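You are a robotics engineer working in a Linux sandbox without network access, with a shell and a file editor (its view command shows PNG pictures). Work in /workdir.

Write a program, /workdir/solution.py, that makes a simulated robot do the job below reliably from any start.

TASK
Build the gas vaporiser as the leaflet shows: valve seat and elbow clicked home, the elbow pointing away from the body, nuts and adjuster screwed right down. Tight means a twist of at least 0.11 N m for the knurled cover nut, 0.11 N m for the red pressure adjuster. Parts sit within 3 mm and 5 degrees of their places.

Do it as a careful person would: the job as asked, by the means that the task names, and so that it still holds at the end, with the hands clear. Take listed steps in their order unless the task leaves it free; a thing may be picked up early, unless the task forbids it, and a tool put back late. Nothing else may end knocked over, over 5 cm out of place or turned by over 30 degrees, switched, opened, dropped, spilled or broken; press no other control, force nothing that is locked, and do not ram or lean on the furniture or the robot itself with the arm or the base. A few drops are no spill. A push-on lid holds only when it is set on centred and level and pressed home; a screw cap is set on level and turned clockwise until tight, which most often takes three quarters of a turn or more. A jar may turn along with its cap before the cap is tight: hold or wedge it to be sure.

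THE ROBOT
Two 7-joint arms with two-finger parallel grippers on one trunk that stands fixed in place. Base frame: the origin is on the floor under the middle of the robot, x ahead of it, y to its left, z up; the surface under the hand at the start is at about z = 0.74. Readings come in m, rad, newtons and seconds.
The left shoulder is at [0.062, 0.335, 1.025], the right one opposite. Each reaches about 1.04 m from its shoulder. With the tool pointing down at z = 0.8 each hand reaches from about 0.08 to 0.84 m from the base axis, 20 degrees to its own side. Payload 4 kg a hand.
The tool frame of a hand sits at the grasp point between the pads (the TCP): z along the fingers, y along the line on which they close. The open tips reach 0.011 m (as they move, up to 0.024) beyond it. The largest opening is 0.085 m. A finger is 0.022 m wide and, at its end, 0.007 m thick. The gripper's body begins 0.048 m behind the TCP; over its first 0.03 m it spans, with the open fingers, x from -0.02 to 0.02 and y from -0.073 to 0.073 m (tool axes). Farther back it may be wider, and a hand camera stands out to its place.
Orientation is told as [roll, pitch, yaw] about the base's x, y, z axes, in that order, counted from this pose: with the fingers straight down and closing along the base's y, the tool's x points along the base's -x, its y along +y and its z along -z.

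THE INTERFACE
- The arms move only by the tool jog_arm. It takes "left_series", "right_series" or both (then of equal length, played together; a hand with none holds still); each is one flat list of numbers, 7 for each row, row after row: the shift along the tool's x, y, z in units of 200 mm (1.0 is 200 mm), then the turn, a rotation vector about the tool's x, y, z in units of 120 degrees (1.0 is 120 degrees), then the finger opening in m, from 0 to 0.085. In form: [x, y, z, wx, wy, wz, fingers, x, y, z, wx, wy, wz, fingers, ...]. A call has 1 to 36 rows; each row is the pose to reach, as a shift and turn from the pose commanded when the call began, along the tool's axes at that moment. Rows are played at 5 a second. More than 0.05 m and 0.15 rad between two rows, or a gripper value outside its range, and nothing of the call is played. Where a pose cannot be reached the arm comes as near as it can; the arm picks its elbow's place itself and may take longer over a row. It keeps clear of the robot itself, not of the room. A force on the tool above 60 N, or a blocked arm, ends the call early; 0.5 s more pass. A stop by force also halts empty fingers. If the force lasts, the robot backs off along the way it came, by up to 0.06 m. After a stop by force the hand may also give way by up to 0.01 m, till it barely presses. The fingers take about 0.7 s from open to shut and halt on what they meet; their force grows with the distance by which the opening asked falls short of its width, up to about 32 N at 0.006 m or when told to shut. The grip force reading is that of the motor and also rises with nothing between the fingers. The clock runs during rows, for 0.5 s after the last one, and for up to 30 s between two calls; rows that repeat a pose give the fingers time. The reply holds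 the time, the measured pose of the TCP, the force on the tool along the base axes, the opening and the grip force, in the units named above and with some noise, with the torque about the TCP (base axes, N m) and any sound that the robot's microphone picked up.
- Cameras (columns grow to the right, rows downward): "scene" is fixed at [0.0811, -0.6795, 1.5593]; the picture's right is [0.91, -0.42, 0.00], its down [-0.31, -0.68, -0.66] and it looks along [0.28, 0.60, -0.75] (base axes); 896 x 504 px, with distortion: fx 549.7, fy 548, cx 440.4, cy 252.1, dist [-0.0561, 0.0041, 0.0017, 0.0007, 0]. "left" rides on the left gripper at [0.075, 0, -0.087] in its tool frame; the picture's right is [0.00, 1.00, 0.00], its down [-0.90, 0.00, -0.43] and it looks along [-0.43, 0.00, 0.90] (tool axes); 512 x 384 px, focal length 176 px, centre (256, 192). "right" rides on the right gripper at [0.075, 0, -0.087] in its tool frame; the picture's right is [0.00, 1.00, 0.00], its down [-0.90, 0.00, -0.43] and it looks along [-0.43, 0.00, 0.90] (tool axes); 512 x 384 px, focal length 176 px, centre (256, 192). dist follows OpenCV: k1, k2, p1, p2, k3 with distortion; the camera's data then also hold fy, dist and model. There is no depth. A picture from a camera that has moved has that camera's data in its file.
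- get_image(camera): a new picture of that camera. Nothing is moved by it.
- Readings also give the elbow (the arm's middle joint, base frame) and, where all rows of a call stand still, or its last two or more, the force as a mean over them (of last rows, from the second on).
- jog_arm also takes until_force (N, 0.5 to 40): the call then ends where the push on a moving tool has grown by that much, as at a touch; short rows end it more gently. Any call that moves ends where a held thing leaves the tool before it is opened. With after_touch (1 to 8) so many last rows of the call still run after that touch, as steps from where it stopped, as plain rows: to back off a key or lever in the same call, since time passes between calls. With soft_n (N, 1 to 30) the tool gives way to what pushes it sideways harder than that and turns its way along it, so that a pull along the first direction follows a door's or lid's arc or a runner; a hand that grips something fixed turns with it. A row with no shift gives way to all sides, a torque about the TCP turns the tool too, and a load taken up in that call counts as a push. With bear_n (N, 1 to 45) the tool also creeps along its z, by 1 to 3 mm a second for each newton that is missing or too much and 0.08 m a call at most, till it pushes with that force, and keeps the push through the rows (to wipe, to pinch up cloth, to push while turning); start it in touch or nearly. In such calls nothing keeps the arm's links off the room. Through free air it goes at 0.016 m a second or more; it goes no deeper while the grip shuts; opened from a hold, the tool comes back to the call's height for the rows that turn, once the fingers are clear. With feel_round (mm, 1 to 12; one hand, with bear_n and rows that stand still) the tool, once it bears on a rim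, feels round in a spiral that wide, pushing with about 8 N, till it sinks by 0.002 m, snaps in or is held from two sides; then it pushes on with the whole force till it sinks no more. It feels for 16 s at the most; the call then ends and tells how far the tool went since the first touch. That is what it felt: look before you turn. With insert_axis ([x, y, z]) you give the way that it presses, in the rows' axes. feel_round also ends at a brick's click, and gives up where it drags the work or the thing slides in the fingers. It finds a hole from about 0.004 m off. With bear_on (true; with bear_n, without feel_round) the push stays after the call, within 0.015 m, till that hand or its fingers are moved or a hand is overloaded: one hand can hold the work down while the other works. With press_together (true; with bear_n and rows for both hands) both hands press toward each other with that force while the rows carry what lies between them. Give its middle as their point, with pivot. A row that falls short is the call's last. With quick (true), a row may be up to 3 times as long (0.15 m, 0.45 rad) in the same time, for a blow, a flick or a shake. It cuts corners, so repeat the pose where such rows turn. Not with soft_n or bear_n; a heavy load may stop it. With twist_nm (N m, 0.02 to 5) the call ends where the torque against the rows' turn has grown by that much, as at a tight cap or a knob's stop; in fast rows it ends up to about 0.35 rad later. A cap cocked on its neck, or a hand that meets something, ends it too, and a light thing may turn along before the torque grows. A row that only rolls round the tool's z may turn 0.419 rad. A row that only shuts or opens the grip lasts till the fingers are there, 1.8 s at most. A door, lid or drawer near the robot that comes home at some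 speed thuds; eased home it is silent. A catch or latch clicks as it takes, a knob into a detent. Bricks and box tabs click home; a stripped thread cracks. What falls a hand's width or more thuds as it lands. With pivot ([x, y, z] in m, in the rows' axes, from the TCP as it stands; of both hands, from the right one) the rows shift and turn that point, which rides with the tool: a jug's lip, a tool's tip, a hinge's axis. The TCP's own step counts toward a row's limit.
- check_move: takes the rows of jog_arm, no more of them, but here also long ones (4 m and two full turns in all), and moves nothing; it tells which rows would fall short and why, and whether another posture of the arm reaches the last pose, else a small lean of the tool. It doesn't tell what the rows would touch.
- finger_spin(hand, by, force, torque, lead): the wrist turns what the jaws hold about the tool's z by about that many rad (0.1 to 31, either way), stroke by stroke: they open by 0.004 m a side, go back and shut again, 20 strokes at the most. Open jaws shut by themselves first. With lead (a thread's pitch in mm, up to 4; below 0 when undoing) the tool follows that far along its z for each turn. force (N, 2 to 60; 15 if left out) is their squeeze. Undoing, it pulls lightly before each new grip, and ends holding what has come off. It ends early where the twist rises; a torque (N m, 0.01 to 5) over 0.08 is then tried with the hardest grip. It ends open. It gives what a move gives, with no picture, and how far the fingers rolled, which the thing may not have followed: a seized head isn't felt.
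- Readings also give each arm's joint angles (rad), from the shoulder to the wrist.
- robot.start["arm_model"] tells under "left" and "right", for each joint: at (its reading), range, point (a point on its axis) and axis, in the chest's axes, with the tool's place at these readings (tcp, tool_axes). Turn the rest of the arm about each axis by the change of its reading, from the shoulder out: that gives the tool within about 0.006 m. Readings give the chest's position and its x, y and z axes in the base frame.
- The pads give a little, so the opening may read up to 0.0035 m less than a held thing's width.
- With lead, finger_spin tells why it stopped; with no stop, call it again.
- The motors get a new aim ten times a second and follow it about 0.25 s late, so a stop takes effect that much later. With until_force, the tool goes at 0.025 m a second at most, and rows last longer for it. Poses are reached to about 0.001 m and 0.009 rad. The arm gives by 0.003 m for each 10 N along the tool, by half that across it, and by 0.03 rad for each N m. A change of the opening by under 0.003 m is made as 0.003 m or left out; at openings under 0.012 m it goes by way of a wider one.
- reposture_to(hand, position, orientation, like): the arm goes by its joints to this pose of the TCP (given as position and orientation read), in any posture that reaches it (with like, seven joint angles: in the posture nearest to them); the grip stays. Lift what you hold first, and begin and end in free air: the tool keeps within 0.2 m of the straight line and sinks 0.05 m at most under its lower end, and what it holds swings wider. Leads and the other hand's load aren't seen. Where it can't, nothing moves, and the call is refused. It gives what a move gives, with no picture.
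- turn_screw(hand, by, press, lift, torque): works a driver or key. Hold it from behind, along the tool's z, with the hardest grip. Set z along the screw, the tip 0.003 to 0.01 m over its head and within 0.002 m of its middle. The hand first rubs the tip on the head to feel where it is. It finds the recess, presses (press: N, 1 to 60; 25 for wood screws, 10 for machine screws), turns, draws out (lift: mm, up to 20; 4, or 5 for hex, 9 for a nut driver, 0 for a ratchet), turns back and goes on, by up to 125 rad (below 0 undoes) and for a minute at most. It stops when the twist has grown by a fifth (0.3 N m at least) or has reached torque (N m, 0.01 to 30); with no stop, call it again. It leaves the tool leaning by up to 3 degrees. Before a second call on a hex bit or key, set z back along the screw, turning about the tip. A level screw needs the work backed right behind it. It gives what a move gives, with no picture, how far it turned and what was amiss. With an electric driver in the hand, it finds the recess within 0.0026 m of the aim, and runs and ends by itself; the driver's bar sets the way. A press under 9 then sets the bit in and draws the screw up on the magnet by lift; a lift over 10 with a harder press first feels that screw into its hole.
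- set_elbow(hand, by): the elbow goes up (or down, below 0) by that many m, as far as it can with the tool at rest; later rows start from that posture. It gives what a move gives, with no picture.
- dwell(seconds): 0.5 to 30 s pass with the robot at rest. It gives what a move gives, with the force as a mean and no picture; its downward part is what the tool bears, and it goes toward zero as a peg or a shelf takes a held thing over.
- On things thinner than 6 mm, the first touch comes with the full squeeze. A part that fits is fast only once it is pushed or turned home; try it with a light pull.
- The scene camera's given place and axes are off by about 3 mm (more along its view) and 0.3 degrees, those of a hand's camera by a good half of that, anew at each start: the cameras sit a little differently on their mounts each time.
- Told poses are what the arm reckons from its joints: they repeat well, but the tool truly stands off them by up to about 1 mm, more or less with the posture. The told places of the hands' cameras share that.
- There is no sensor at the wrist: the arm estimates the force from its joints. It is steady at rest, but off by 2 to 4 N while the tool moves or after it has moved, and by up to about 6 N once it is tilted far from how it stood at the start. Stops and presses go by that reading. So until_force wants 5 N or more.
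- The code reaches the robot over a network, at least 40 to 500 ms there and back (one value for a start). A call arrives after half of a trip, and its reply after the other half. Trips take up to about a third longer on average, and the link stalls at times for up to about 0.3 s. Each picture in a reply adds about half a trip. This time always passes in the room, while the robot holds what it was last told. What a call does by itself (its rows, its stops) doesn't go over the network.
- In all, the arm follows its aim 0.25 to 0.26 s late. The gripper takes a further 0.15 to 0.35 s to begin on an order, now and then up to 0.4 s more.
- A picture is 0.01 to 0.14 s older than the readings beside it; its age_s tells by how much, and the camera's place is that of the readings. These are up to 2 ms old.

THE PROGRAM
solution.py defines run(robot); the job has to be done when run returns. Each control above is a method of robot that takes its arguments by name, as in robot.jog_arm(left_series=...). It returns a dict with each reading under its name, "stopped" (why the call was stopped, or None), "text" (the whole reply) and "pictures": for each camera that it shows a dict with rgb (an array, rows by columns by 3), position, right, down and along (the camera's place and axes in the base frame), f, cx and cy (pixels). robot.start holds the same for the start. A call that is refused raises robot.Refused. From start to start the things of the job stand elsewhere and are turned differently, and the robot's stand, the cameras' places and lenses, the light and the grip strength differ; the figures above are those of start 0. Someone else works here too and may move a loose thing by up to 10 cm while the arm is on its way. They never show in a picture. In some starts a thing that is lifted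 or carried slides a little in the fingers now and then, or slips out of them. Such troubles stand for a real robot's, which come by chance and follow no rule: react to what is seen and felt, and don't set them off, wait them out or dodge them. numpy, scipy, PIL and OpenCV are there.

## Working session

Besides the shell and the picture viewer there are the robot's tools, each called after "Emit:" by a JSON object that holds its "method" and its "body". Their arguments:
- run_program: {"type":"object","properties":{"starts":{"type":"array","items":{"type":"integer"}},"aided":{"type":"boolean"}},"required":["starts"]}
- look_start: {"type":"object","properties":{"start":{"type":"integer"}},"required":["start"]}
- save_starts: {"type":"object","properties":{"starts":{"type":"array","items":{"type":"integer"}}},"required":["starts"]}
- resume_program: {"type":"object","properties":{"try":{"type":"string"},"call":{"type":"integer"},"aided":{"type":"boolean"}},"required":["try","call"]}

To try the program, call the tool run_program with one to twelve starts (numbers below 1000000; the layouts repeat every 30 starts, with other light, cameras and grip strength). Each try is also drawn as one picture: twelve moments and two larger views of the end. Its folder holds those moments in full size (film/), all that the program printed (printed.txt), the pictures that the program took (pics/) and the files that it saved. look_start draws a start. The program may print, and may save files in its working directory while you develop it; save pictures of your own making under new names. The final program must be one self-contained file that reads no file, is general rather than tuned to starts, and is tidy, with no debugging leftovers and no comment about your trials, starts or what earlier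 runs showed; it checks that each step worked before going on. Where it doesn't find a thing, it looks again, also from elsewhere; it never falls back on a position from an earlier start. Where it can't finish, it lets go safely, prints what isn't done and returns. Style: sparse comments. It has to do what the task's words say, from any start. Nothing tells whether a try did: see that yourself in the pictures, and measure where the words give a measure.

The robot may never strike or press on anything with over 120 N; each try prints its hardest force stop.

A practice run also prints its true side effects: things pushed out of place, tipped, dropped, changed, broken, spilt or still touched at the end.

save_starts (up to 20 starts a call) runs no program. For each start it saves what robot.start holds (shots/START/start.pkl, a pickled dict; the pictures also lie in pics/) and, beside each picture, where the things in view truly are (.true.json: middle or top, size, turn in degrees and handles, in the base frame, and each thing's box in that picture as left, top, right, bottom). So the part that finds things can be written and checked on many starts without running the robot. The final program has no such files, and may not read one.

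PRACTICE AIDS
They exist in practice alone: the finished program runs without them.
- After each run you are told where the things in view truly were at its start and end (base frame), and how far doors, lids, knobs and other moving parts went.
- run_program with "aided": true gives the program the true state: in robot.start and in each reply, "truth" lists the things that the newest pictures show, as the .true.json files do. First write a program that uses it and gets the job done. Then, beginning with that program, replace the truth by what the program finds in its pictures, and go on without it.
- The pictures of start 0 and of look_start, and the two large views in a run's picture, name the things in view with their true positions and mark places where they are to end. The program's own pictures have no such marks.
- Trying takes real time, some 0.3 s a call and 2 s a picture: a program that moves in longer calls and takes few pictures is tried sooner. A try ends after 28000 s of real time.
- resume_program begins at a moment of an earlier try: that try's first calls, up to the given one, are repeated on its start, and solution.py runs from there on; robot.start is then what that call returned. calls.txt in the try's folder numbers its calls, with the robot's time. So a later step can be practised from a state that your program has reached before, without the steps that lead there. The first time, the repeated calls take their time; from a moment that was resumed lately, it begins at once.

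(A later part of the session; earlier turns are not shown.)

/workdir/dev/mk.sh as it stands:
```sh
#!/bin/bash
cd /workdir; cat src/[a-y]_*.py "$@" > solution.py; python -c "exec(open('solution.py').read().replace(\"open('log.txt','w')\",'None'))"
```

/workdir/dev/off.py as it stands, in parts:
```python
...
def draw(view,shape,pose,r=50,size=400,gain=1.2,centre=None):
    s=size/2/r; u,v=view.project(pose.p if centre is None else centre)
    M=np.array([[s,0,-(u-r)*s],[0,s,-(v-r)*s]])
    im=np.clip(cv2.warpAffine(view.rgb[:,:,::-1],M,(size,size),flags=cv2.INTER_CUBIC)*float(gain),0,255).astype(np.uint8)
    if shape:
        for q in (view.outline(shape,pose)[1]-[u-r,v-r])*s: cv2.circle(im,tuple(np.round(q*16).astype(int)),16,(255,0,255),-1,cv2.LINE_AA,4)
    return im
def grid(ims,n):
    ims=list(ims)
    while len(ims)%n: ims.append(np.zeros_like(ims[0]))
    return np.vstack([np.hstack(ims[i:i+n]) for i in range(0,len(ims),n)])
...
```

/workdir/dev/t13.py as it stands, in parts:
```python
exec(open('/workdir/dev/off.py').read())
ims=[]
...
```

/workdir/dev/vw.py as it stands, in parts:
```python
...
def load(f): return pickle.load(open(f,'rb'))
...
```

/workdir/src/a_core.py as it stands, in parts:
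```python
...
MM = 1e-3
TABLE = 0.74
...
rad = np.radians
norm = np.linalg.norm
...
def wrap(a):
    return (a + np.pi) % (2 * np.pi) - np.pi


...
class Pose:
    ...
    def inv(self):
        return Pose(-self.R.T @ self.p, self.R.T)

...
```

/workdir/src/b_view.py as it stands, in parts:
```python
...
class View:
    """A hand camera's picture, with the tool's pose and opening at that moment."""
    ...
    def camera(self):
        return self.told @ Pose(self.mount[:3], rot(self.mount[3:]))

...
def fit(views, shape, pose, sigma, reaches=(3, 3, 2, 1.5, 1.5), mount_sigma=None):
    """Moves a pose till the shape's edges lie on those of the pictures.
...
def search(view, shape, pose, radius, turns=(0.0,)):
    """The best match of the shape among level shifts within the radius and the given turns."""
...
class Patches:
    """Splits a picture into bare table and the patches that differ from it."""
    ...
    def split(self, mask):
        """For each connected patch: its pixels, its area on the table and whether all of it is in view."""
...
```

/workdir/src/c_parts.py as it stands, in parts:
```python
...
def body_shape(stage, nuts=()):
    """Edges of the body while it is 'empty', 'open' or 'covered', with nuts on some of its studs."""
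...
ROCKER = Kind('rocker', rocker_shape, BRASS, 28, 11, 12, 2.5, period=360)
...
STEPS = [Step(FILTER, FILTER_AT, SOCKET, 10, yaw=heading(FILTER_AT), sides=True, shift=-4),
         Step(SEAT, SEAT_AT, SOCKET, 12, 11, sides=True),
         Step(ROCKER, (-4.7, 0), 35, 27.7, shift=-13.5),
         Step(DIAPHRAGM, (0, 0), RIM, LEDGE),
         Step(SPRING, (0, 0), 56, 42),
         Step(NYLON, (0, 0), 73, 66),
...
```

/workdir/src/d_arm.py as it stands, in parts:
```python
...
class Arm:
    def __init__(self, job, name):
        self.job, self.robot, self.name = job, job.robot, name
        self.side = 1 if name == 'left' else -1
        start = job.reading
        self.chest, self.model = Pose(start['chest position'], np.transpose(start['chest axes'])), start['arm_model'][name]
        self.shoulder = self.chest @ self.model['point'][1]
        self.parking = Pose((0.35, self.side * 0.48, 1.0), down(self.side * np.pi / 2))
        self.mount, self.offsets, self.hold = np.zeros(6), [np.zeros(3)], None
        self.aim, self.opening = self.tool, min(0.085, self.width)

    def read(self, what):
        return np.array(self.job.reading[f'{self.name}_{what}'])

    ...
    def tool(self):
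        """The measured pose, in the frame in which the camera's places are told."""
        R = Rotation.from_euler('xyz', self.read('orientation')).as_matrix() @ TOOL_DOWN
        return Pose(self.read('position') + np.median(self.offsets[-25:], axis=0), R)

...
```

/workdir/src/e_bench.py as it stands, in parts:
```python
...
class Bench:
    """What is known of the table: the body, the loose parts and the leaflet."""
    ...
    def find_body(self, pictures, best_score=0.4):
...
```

Emit:
{"method": "run_program", "body": {"starts": [20,21,22,23,24,25,26,27,28,29]}}

```text
start 20: the program ran to its end; ended at 1675 s after 411 calls; force stops 0; side effects: none; picture: runs/028_start20/film.png
truly, at the start (base frame, m): vaporiser body middle [0.496, -0.061, 0.768], turned -95.0 degrees; bronze filter thimble middle [0.376, 0.095, 0.751], turned -90.0 degrees; valve rocker middle [0.392, 0.182, 0.745], turned 157.0 degrees; orange bossed diaphragm middle [0.558, 0.155, 0.749], turned 103.0 degrees; blue main spring middle [0.433, 0.089, 0.755], turned -100.0 degrees; nylon spring seat middle [0.425, 0.358, 0.747], turned -163.0 degrees; black tower cover middle [0.57, -0.262, 0.764], turned -178.0 degrees; brass valve seat middle [0.683, 0.151, 0.748], turned -56.0 degrees; knurled cover nut middle [0.424, -0.205, 0.746], turned 47.0 degrees; knurled cover nut middle [0.379, -0.268, 0.746], turned 104.0 degrees; knurled cover nut middle [0.317, -0.211, 0.746], turned 113.0 degrees; knurled cover nut middle [0.444, -0.272, 0.746], turned 77.0 degrees; red pressure adjuster middle [0.626, -0.081, 0.751], turned 147.0 degrees; green outlet elbow middle [0.441, -0.397, 0.751], turned -30.0 degrees; vaporiser leaflet middle [0.779, -0.105, 0.873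], turned -92.0 degrees
truly, at the end (base frame, m): vaporiser body middle [0.496, -0.061, 0.768], turned -99.0 degrees; orange bossed diaphragm middle [0.486, -0.056, 0.787], turned 64.0 degrees; blue main spring middle [0.486, -0.056, 0.797], turned -110.0 degrees; nylon spring seat middle [0.486, -0.056, 0.813], turned 157.0 degrees; black tower cover middle [0.486, -0.056, 0.806], turned 171.0 degrees; knurled cover nut middle [0.524, -0.108, 0.796], turned 42.0 degrees; knurled cover nut middle [0.433, -0.094, 0.796], turned 105.0 degrees; knurled cover nut middle [0.538, -0.018, 0.796], turned 100.0 degrees; knurled cover nut middle [0.448, -0.003, 0.796], turned 104.0 degrees; red pressure adjuster middle [0.486, -0.056, 0.832], turned 173.0 degrees; green outlet elbow middle [0.471, -0.148, 0.78], turned -97.0 degrees

start 21: the program ran to its end; ended at 1685 s after 505 calls; force stops 0; side effects: none; picture: runs/028_start21/film.png
truly, at the start (base frame, m): vaporiser body middle [0.457, 0.156, 0.768], turned -84.0 degrees; bronze filter thimble middle [0.584, 0.114, 0.751], turned 71.0 degrees; valve rocker middle [0.353, 0.353, 0.745], turned -33.0 degrees; orange bossed diaphragm middle [0.289, 0.131, 0.749], turned 16.0 degrees; blue main spring middle [0.63, 0.395, 0.755], turned 174.0 degrees; nylon spring seat middle [0.431, 0.354, 0.747], turned -106.0 degrees; black tower cover middle [0.524, -0.124, 0.764], turned 167.0 degrees; brass valve seat middle [0.593, 0.262, 0.748], turned 134.0 degrees; knurled cover nut middle [0.384, -0.005, 0.746], turned 35.0 degrees; knurled cover nut middle [0.428, -0.009, 0.746], turned 67.0 degrees; knurled cover nut middle [0.245, -0.081, 0.746], turned 113.0 degrees; knurled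 cover nut middle [0.295, -0.18, 0.746], turned 161.0 degrees; red pressure adjuster middle [0.575, 0.036, 0.751], turned -39.0 degrees; green outlet elbow middle [0.427, -0.321, 0.751], turned 21.0 degrees; vaporiser leaflet middle [0.741, 0.078, 0.873], turned -96.0 degrees
truly, at the end (base frame, m): vaporiser body middle [0.457, 0.157, 0.768], turned -86.0 degrees; nylon spring seat middle [0.446, 0.16, 0.813], turned -133.0 degrees; black tower cover middle [0.446, 0.16, 0.806], turned -176.0 degrees; knurled cover nut middle [0.396, 0.202, 0.797], turned 61.0 degrees; knurled cover nut middle [0.495, 0.117, 0.796], turned 56.0 degrees; knurled cover nut middle [0.488, 0.209, 0.796], turned 86.0 degrees; knurled cover nut middle [0.403, 0.11, 0.797], turned 163.0 degrees; red pressure adjuster middle [0.446, 0.16, 0.832], turned -32.0 degrees; green outlet elbow middle [0.453, 0.067, 0.78], turned -86.0 degrees
Trying again: the fingers missed the rocker
Trying again: the rocker slipped out of the fingers
Trying again: the elbow does not sit right

start 22: the program ran to its end; ended at 1579 s after 462 calls; force stops 0; side effects: none; picture: runs/028_start22/film.png
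truly, at the start (base frame, m): vaporiser body middle [0.46, 0.106, 0.768], turned -85.0 degrees; bronze filter thimble middle [0.571, 0.344, 0.751], turned -5.0 degrees; valve rocker middle [0.482, 0.361, 0.745], turned 63.0 degrees; orange bossed diaphragm middle [0.286, 0.111, 0.749], turned 27.0 degrees; blue main spring middle [0.28, 0.378, 0.755], turned 47.0 degrees; nylon spring seat middle [0.418, 0.373, 0.747], turned 163.0 degrees; black tower cover middle [0.5, -0.109, 0.764], turned 95.0 degrees; brass valve seat middle [0.587, 0.18, 0.748], turned -109.0 degrees; knurled cover nut middle [0.394, -0.057, 0.746], turned -93.0 degrees; knurled cover nut middle [0.342, -0.042, 0.746], turned 116.0 degrees; knurled cover nut middle [0.335, -0.163, 0.746], turned 94.0 degrees; red pressure adjuster middle [0.617, 0.022, 0.751], turned -124.0 degrees; green outlet elbow middle [0.633, -0.2, 0.751], turned -180.0 degrees; vaporiser leaflet middle [0.76, 0.133, 0.873], turned -92.0 degrees
truly, at the end (base frame, m): vaporiser body middle [0.46, 0.106, 0.768], turned -87.0 degrees; nylon spring seat middle [0.448, 0.11, 0.813], turned 121.0 degrees; black tower cover middle [0.448, 0.11, 0.806], turned 93.0 degrees; knurled cover nut middle [0.497, 0.066, 0.796], turned -92.0 degrees; knurled cover nut middle [0.4, 0.153, 0.796], turned 133.0 degrees; knurled cover nut middle [0.492, 0.158, 0.796], turned 82.0 degrees; knurled cover nut middle [0.405, 0.062, 0.797], turned -3.0 degrees; red pressure adjuster middle [0.448, 0.11, 0.832], turned -119.0 degrees; green outlet elbow middle [0.453, 0.016, 0.78], turned -89.0 degrees
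Trying again: the fingers missed the nut

start 23: the program ran to its end; ended at 1654 s after 397 calls; force stops 0; side effects: none; picture: runs/028_start23/film.png
truly, at the start (base frame, m): vaporiser body middle [0.51, 0.042, 0.768], turned -89.0 degrees; bronze filter thimble middle [0.374, 0.141, 0.751], turned -116.0 degrees; valve rocker middle [0.494, 0.224, 0.745], turned -45.0 degrees; orange bossed diaphragm middle [0.591, 0.49, 0.749], turned 19.0 degrees; blue main spring middle [0.472, 0.291, 0.755], turned 59.0 degrees; nylon spring seat middle [0.373, 0.366, 0.747], turned -173.0 degrees; black tower cover middle [0.583, -0.145, 0.764], turned 5.0 degrees; brass valve seat middle [0.601, 0.209, 0.748], turned -63.0 degrees; knurled cover nut middle [0.479, -0.121, 0.746], turned 151.0 degrees; knurled cover nut middle [0.405, -0.064, 0.746], turned 122.0 degrees; knurled cover nut middle [0.441, -0.2, 0.746], turned 108.0 degrees; knurled cover nut middle [0.405, -0.309, 0.746], turned 101.0 degrees; red pressure adjuster middle [0.645, 0.012, 0.751], turned 9.0 degrees; green outlet elbow middle [0.485, -0.272, 0.751], turned -5.0 degrees; vaporiser leaflet middle [0.801, 0.001, 0.873], turned -95.0 degrees
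truly, at the end (base frame, m): vaporiser body middle [0.511, 0.042, 0.768], turned -92.0 degrees; orange bossed diaphragm middle [0.499, 0.046, 0.787], turned -28.0 degrees; blue main spring middle [0.5, 0.046, 0.797], turned 28.0 degrees; nylon spring seat middle [0.5, 0.046, 0.813], turned 139.0 degrees; black tower cover middle [0.499, 0.047, 0.806], turned -2.0 degrees; knurled cover nut middle [0.455, 0.094, 0.796], turned 161.0 degrees; knurled cover nut middle [0.544, -0.001, 0.797], turned 94.0 degrees; knurled cover nut middle [0.452, 0.002, 0.796], turned 104.0 degrees; red pressure adjuster middle [0.499, 0.047, 0.832], turned 25.0 degrees; green outlet elbow middle [0.497, -0.047, 0.78], turned -91.0 degrees

start 24: the program ran to its end; ended at 1534 s after 402 calls; force stops 0; side effects: none; picture: runs/028_start24/film.png
truly, at the start (base frame, m): vaporiser body middle [0.563, -0.113, 0.768], turned -89.0 degrees; bronze filter thimble middle [0.737, 0.149, 0.751], turned 56.0 degrees; valve rocker middle [0.703, 0.247, 0.745], turned 176.0 degrees; orange bossed diaphragm middle [0.418, -0.053, 0.749], turned -90.0 degrees; blue main spring middle [0.471, 0.121, 0.755], turned 102.0 degrees; nylon spring seat middle [0.388, 0.183, 0.747], turned 21.0 degrees; black tower cover middle [0.619, -0.321, 0.764], turned -94.0 degrees; brass valve seat middle [0.662, 0.02, 0.748], turned 18.0 degrees; knurled cover nut middle [0.382, -0.18, 0.746], turned 79.0 degrees; knurled cover nut middle [0.35, -0.246, 0.746], turned -20.0 degrees; knurled cover nut middle [0.354, -0.338, 0.746], turned 5.0 degrees; knurled cover nut middle [0.496, -0.445, 0.746], turned 88.0 degrees; red pressure adjuster middle [0.654, -0.17, 0.751],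 turned 64.0 degrees; green outlet elbow middle [0.501, -0.356, 0.756], turned -93.0 degrees
truly, at the end (base frame, m): vaporiser body middle [0.563, -0.116, 0.768], turned -94.0 degrees; orange bossed diaphragm middle [0.552, -0.111, 0.787], turned -109.0 degrees; blue main spring middle [0.552, -0.112, 0.797], turned 69.0 degrees; nylon spring seat middle [0.552, -0.111, 0.813], turned 3.0 degrees; black tower cover middle [0.552, -0.111, 0.806], turned -93.0 degrees; knurled cover nut middle [0.595, -0.16, 0.796], turned 59.0 degrees; knurled cover nut middle [0.509, -0.063, 0.796], turned -32.0 degrees; knurled cover nut middle [0.6, -0.068, 0.796], turned 15.0 degrees; red pressure adjuster middle [0.552, -0.111, 0.832], turned 78.0 degrees

start 25: the program ran to its end; ended at 1511 s after 423 calls; force stops 0; side effects: none; picture: runs/028_start25/film.png
truly, at the start (base frame, m): vaporiser body middle [0.542, 0.052, 0.768], turned -92.0 degrees; bronze filter thimble middle [0.659, 0.247, 0.751], turned 52.0 degrees; valve rocker middle [0.347, 0.376, 0.745], turned -157.0 degrees; orange bossed diaphragm middle [0.361, 0.212, 0.749], turned -42.0 degrees; blue main spring middle [0.606, 0.285, 0.755], turned -47.0 degrees; nylon spring seat middle [0.425, 0.436, 0.747], turned 26.0 degrees; black tower cover middle [0.538, -0.204, 0.764], turned 93.0 degrees; brass valve seat middle [0.549, 0.181, 0.748], turned 110.0 degrees; knurled cover nut middle [0.341, -0.011, 0.746], turned 122.0 degrees; knurled cover nut middle [0.327, -0.097, 0.746], turned -175.0 degrees; knurled cover nut middle [0.499, -0.109, 0.746], turned -165.0 degrees; knurled cover nut middle [0.42, -0.273, 0.746], turned 58.0 degrees; red pressure adjuster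 middle [0.635, 0.021, 0.751], turned 62.0 degrees; green outlet elbow middle [0.617, -0.305, 0.751], turned 174.0 degrees; vaporiser leaflet middle [0.801, 0.058, 0.873], turned -89.0 degrees
truly, at the end (base frame, m): vaporiser body middle [0.543, 0.053, 0.768], turned -93.0 degrees; orange bossed diaphragm middle [0.532, 0.058, 0.787], turned -59.0 degrees; blue main spring middle [0.532, 0.058, 0.797], turned -79.0 degrees; nylon spring seat middle [0.532, 0.058, 0.813], turned -23.0 degrees; black tower cover middle [0.532, 0.057, 0.806], turned 87.0 degrees; knurled cover nut middle [0.575, 0.009, 0.797], turned -178.0 degrees; knurled cover nut middle [0.483, 0.014, 0.797], turned 79.0 degrees; red pressure adjuster middle [0.532, 0.057, 0.832], turned 92.0 degrees
Trying again: the fingers missed the nut

start 26: the program ran to its end; ended at 1629 s after 413 calls; force stops 0; side effects: none; picture: runs/028_start26/film.png
truly, at the start (base frame, m): vaporiser body middle [0.471, 0.03, 0.768], turned -81.0 degrees; bronze filter thimble middle [0.588, 0.479, 0.751], turned -38.0 degrees; valve rocker middle [0.366, 0.417, 0.745], turned 112.0 degrees; orange bossed diaphragm middle [0.465, 0.235, 0.749], turned -92.0 degrees; blue main spring middle [0.329, 0.216, 0.755], turned -109.0 degrees; nylon spring seat middle [0.373, 0.33, 0.747], turned -161.0 degrees; black tower cover middle [0.544, -0.249, 0.764], turned -6.0 degrees; brass valve seat middle [0.561, 0.288, 0.748], turned 178.0 degrees; knurled cover nut middle [0.341, -0.017, 0.746], turned -81.0 degrees; knurled cover nut middle [0.422, -0.148, 0.746], turned 56.0 degrees; knurled cover nut middle [0.342, -0.182, 0.746], turned -33.0 degrees; knurled cover nut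 middle [0.287, -0.165, 0.746], turned 141.0 degrees; red pressure adjuster middle [0.608, -0.002, 0.751], turned 60.0 degrees; green outlet elbow middle [0.431, -0.319, 0.751], turned -150.0 degrees; vaporiser leaflet middle [0.812, 0.074, 0.873], turned -91.0 degrees
truly, at the end (base frame, m): vaporiser body middle [0.472, 0.027, 0.768], turned -84.0 degrees; orange bossed diaphragm middle [0.461, 0.03, 0.787], turned -115.0 degrees; blue main spring middle [0.46, 0.03, 0.797], turned -119.0 degrees; nylon spring seat middle [0.46, 0.03, 0.813], turned 160.0 degrees; black tower cover middle [0.46, 0.03, 0.806], turned 6.0 degrees; knurled cover nut middle [0.511, -0.01, 0.796], turned -107.0 degrees; knurled cover nut middle [0.409, 0.071, 0.796], turned 65.0 degrees; knurled cover nut middle [0.501, 0.081, 0.796], turned -34.0 degrees; knurled cover nut middle [0.42, -0.021, 0.796], turned 130.0 degrees; red pressure adjuster middle [0.46, 0.03, 0.832], turned 85.0 degrees

start 27: the program ran to its end; ended at 1963 s after 588 calls; force stops 0; side effects: none; picture: runs/028_start27/film.png
truly, at the start (base frame, m): vaporiser body middle [0.552, -0.018, 0.768], turned -101.0 degrees; bronze filter thimble middle [0.624, 0.228, 0.751], turned -158.0 degrees; valve rocker middle [0.675, 0.332, 0.745], turned 26.0 degrees; orange bossed diaphragm middle [0.458, 0.178, 0.749], turned 96.0 degrees; blue main spring middle [0.382, 0.005, 0.755], turned -68.0 degrees; nylon spring seat middle [0.525, 0.293, 0.747], turned -65.0 degrees; black tower cover middle [0.646, -0.291, 0.764], turned 92.0 degrees; brass valve seat middle [0.556, 0.121, 0.748], turned 26.0 degrees; knurled cover nut middle [0.565, -0.198, 0.746], turned -49.0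 degrees; knurled cover nut middle [0.523, -0.232, 0.746], turned 83.0 degrees; knurled cover nut middle [0.415, -0.225, 0.746], turned -141.0 degrees; knurled cover nut middle [0.481, -0.484, 0.746], turned -40.0 degrees; red pressure adjuster middle [0.671, -0.137, 0.751], turned 28.0 degrees; green outlet elbow middle [0.533, -0.336, 0.756], turned -54.0 degrees
truly, at the end (base frame, m): vaporiser body middle [0.552, -0.022, 0.768], turned -105.0 degrees; orange bossed diaphragm middle [0.543, -0.015, 0.787], turned 78.0 degrees; blue main spring middle [0.543, -0.014, 0.797], turned -55.0 degrees; nylon spring seat middle [0.542, -0.015, 0.813], turned -107.0 degrees; black tower cover middle [0.543, -0.015, 0.806], turned 165.0 degrees; knurled cover nut middle [0.575, -0.071, 0.796], turned -69.0 degrees; knurled cover nut middle [0.509, 0.041, 0.796], turned 99.0 degrees; knurled cover nut middle [0.598, 0.018, 0.796], turned -145.0 degrees; knurled cover nut middle [0.486, -0.048, 0.797], turned 6.0 degrees; red pressure adjuster middle [0.543, -0.015, 0.832], turned 46.0 degrees; green outlet elbow middle [0.519, -0.105, 0.78], turned -104.0 degrees
Trying again: the spring does not go in

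start 28: the program ran to its end; ended at 1877 s after 610 calls; force stops 0; side effects: none; picture: runs/028_start28/film.png
truly, at the start (base frame, m): vaporiser body middle [0.533, 0.037, 0.768], turned -96.0 degrees; bronze filter thimble middle [0.549, 0.314, 0.751], turned -153.0 degrees; valve rocker middle [0.488, 0.25, 0.745], turned 172.0 degrees; orange bossed diaphragm middle [0.345, 0.146, 0.749], turned -150.0 degrees; blue main spring middle [0.579, 0.384, 0.755], turned -34.0 degrees; nylon spring seat middle [0.497, 0.202, 0.747], turned -5.0 degrees; black tower cover middle [0.581, -0.181, 0.764], turned 174.0 degrees; brass valve seat middle [0.539, 0.204, 0.748], turned -13.0 degrees; knurled cover nut middle [0.412, -0.12, 0.746], turned -25.0 degrees; knurled cover nut middle [0.357, -0.129, 0.746], turned -81.0 degrees; knurled cover nut middle [0.447, -0.209, 0.746], turned 105.0 degrees; knurled cover nut middle [0.339, -0.305, 0.746], turned 5.0 degrees; red pressure adjuster middle [0.642, -0.011, 0.751], turned -87.0 degrees; green outlet elbow middle [0.427, -0.378, 0.751], turned -129.0 degrees; vaporiser leaflet middle [0.79, 0.0, 0.873], turned -86.0 degrees
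truly, at the end (base frame, m): vaporiser body middle [0.535, 0.037, 0.768], turned -98.0 degrees; black tower cover middle [0.524, 0.043, 0.806], turned 172.0 degrees; knurled cover nut middle [0.563, -0.009, 0.796], turned -92.0 degrees; knurled cover nut middle [0.485, 0.095, 0.796], turned -75.0 degrees; knurled cover nut middle [0.576, 0.082, 0.796], turned 116.0 degrees; knurled cover nut middle [0.472, 0.004, 0.797], turned 16.0 degrees; red pressure adjuster middle [0.524, 0.043, 0.832], turned -63.0 degrees; green outlet elbow middle [0.511, -0.05, 0.78], turned -98.0 degrees
Trying again: a finger came down on something
Trying again: the nut slipped out of the fingers
Trying again: the nut slipped out of the fingers

start 29: the program ran to its end; ended at 1633 s after 419 calls; force stops 0; side effects: none; picture: runs/028_start29/film.png
truly, at the start (base frame, m): vaporiser body middle [0.461, 0.038, 0.768], turned -88.0 degrees; bronze filter thimble middle [0.544, 0.415, 0.751], turned -154.0 degrees; valve rocker middle [0.462, 0.212, 0.745], turned -167.0 degrees; orange bossed diaphragm middle [0.297, 0.136, 0.749], turned -157.0 degrees; blue main spring middle [0.389, 0.357, 0.755], turned 83.0 degrees; nylon spring seat middle [0.32, 0.252, 0.747], turned 143.0 degrees; black tower cover middle [0.288, -0.112, 0.764], turned -84.0 degrees; brass valve seat middle [0.556, 0.21, 0.748], turned -15.0 degrees; knurled cover nut middle [0.354, 0.026, 0.746], turned -81.0 degrees; knurled cover nut middle [0.436, -0.199, 0.746], turned 112.0 degrees; knurled cover nut middle [0.318, -0.241, 0.746], turned 42.0 degrees; knurled cover nut middle [0.38, -0.335, 0.746], turned -60.0 degrees; red pressure adjuster middle [0.481, -0.144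, 0.751], turned -41.0 degrees; green outlet elbow middle [0.541, -0.333, 0.751], turned -109.0 degrees; vaporiser leaflet middle [0.738, 0.068, 0.873], turned -90.0 degrees
truly, at the end (base frame, m): vaporiser body middle [0.462, 0.038, 0.768], turned -89.0 degrees; orange bossed diaphragm middle [0.451, 0.041, 0.787], turned -156.0 degrees; blue main spring middle [0.451, 0.042, 0.797], turned 39.0 degrees; nylon spring seat middle [0.45, 0.041, 0.813], turned 115.0 degrees; black tower cover middle [0.451, 0.042, 0.806], turned -89.0 degrees; knurled cover nut middle [0.497, -0.004, 0.796], turned 176.0 degrees; knurled cover nut middle [0.404, 0.087, 0.796], turned 127.0 degrees; knurled cover nut middle [0.496, 0.088, 0.796], turned 51.0 degrees; knurled cover nut middle [0.405, -0.005, 0.796], turned -39.0 degrees; red pressure adjuster middle [0.451, 0.042, 0.832], turned -7.0 degrees; green outlet elbow middle [0.452, -0.052, 0.78], turned -89.0 degrees
```

```bash
cd /workdir; ls runs/028_start24 runs/028_start24/film | head -30 | tr '\n' ' '; ls runs/028_start24/pics | tail -4; python - <<'EOF'
import cv2
print(cv2.imread('/workdir/runs/028_start24/film.png').shape)
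EOF
```

```text
runs/028_start24: calls.txt film film.png pics printed.txt solution.py  runs/028_start24/film: 00_0s.png 01_68s.png 02_98s.png 03_142s.png 04_181s.png 05_233s.png 06_292s.png 07_362s.png 08_584s.png 09_924s.png 10_1163s.png 11_1534s.png 432_right.json
432_right.png
440_right.json
440_right.png
(1000, 1280, 3)
```

View /workdir/runs/028_start25/film.png

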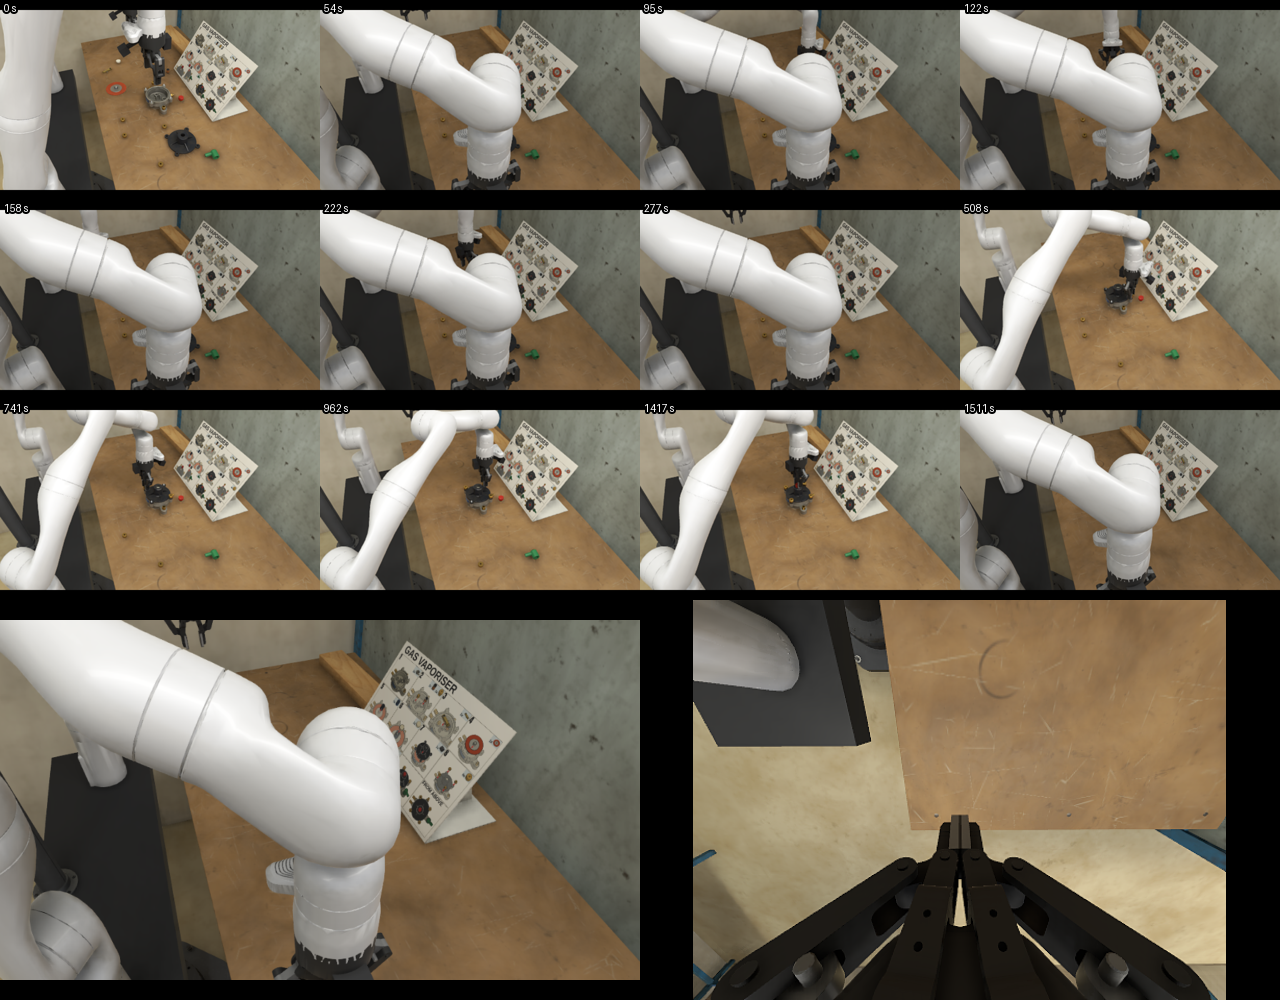

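```bash
cd /workdir; cat > dev/last.py <<'EOF'
import sys,glob,cv2,json,re,numpy as np
ims=[]
for r in sorted(glob.glob('/workdir/runs/'+sys.argv[1])):
    f=sorted(glob.glob(r+'/pics/*.png'),key=lambda f:int(re.search(r'(\d+)_\w+.png',f).group(1)))[-int(sys.argv[2]) if len(sys.argv)>2 else -1]
    im=cv2.imread(f)[0:300,96:416]; im=cv2.resize(im,(320,300)); cv2.putText(im,r.split('start')[1],(4,18),0,0.6,(255,255,255),2); ims.append(im)
while len(ims)%4: ims.append(ims[0]*0)
cv2.imwrite('/workdir/v/a.png',np.vstack([np.hstack(ims[i:i+4]) for i in range(0,len(ims),4)]))
EOF
python dev/last.py '028*'
```

```text
(no output)
```

View /workdir/v/a.png

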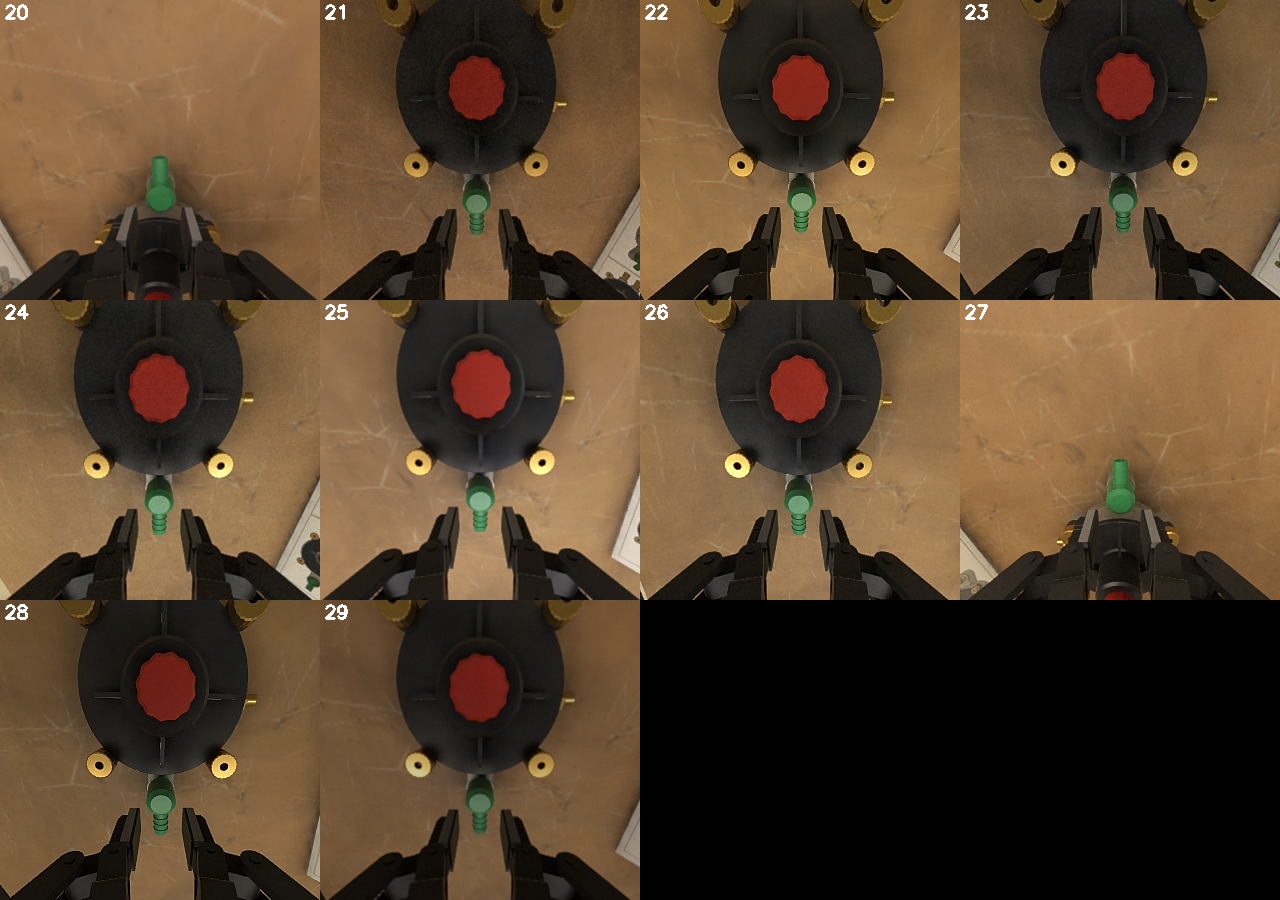

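```bash
cd /workdir; cat > dev/inner.py <<'EOF'
# for each run: last picture in which the open chamber is seen before the diaphragm hides it
exec(open('/workdir/dev/off.py').read())
ims=[]
for r in sorted(glob.glob('/workdir/runs/'+sys.argv[1])):
    fs=sorted(glob.glob(r+'/pics/*_left.png')+glob.glob(r+'/pics/*_right.png'),key=lambda f:int(re.search(r'(\d+)_\w+.png',f).group(1)))
    V=[]
    for f in fs[:90]:
        j=json.load(open(f[:-3]+'json')); j['rgb']=cv2.imread(f)[:,:,::-1].copy(); V.append(View(j,0.03,np.zeros(6)))
    b=Bench(); b.body=b.find_body([Patches(v) for v in V[2:9]]); best=None
    for v in V[14:]:
        if norm((v.camera.p-b.body.p)[:2])>0.1: continue
        place=b.body@STEPS[2].place(STEPS[2].rest)
        body,s0=fit([v],body_shape('empty'),search(v,body_shape('empty'),b.body,0.006,rad([-3,0,3]))[0],[2e-3,2e-3,0,0,0,.03]); place=body@STEPS[2].place(STEPS[2].rest)
        pose,s=fit([v],ROCKER.shape,place,[1e-3,1e-3,0,0,0,.03])
        if s>0.4 and s0>0.4 and norm(pose.p-place.p)<0.003 and v.tool.p[2]>TABLE+0.08: best=v,body,(body.inv()@pose.p-STEPS[2].place(STEPS[2].rest).p)[:2]/MM,np.degrees(wrap(pose.yaw-body.yaw))
    if best is None: print(r,'no view'); continue
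    v,body,d,a=best; print(r[-7:],d.round(1),round(a,1),end='; ')
    im=draw(v,None,body,r=176*0.06/(v.camera.p[2]-TABLE-0.04),size=250,centre=body@(0,0,0.03)); cv2.putText(im,r.split('start')[1],(4,18),0,0.6,(255,255,255),2); ims.append(im)
cv2.imwrite('/workdir/v/a.png',grid(ims,5 if len(ims)<11 else 4))
EOF
python dev/inner.py '028*'
```

```text
start20 [-1.4  0. ] -3.0; start21 [-0.4  0.4] 0.2; start22 [-1.8  1. ] 1.0; start23 [ 2.3 -1.1] -0.6; start24 [ 2.5 -0.7] 0.0; start25 [-0.1 -0.2] -0.2; start26 [ 2.6 -1.2] 1.2; start27 [ 0.1 -1.1] -1.8; start28 [-1.4  0.8] 4.6; start29 [-1.3  1.7] 1.2; 
```

View /workdir/v/a.png

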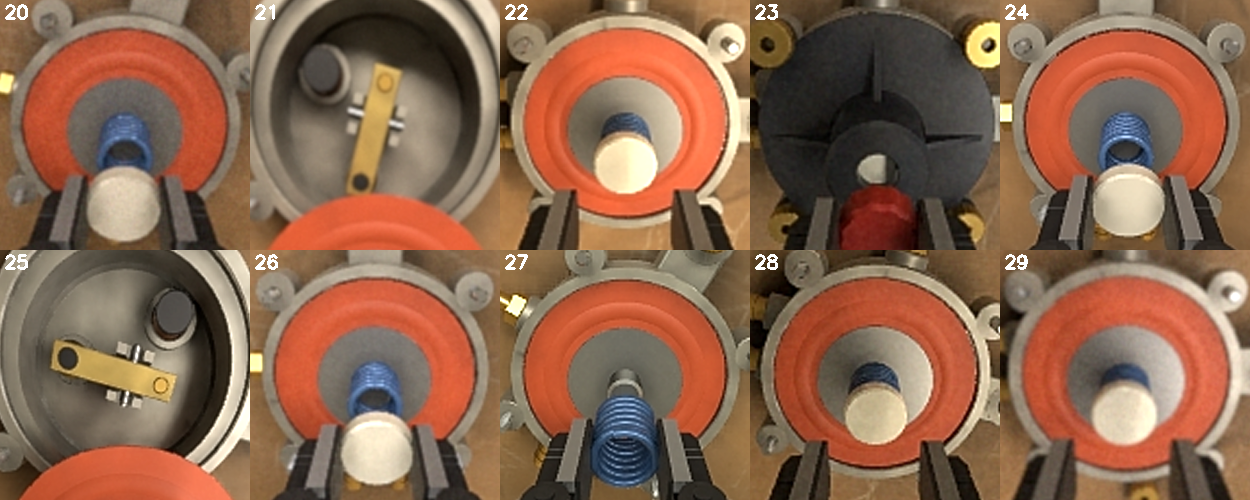

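```bash
cd /workdir; sed -i "s/if s>0.4 and s0>0.4 and/P=Patches(v) if s>0.4 else None\n        if s>0.4 and (P.share(P.has(BRASS),pose@np.array([(x,0,0.01) for x in np.arange(-0.012,0.026,0.002)])) or 0)>0.7 and (P.share(P.has('red'),body@(ring(0,0,41,38)[0]*MM)) or 0)<0.4 and s0>0.4 and/" dev/inner.py; python dev/inner.py '028*'
```

```text
start20 [-0.3  0.2] 0.2; start21 [-0.4  0.4] 0.2; start22 [0.4 0.3] 0.4; start23 [-1.1 -0.2] -0.1; start24 [0.6 0.7] 0.2; start25 [-0.1 -0.2] -0.2; start26 [ 1.3 -0.5] 0.0; start27 [-0.5  0.1] 0.5; start28 [-0.2  0.2] 0.0; start29 [-0.4 -0.8] 0.0; 
```

View /workdir/v/a.png

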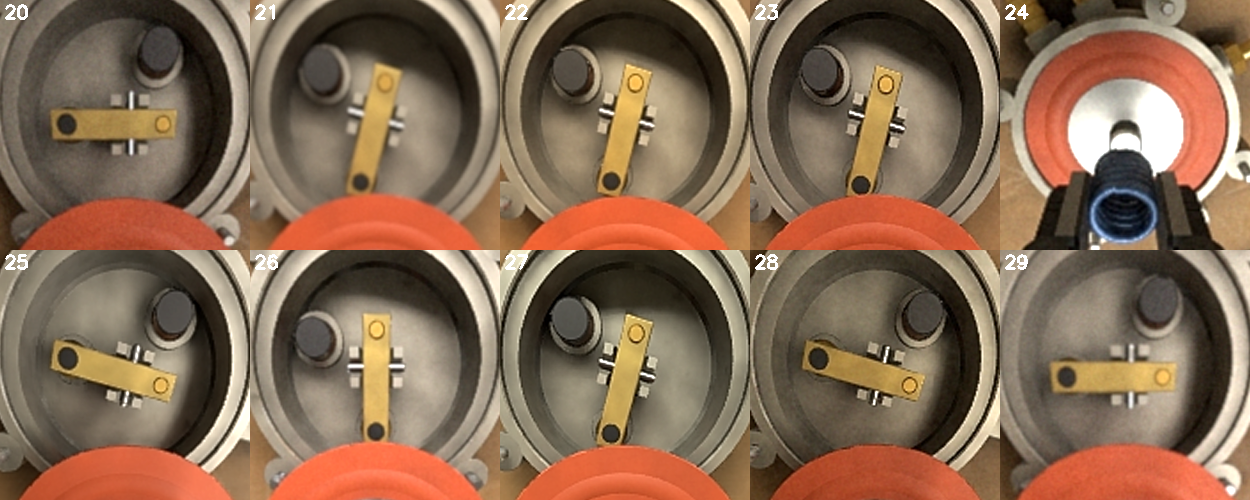

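```bash
cd /workdir; sed -i "s/P.share(P.has(BRASS),pose/P.share(P.has('brass glint'),pose/; s/ims,5 if len(ims)<11 else 4/ims,min(len(ims),5 if len(ims)<11 else 4)/" dev/inner.py; python dev/inner.py '028_start24'; sed -i 's/self.parking = Pose((0.35, self.side/self.parking = Pose((0.48, self.side/' src/d_arm.py; bash dev/mk.sh dev/log.py
```

```text
start24 [-0.  -0.1] 0.3; 
```

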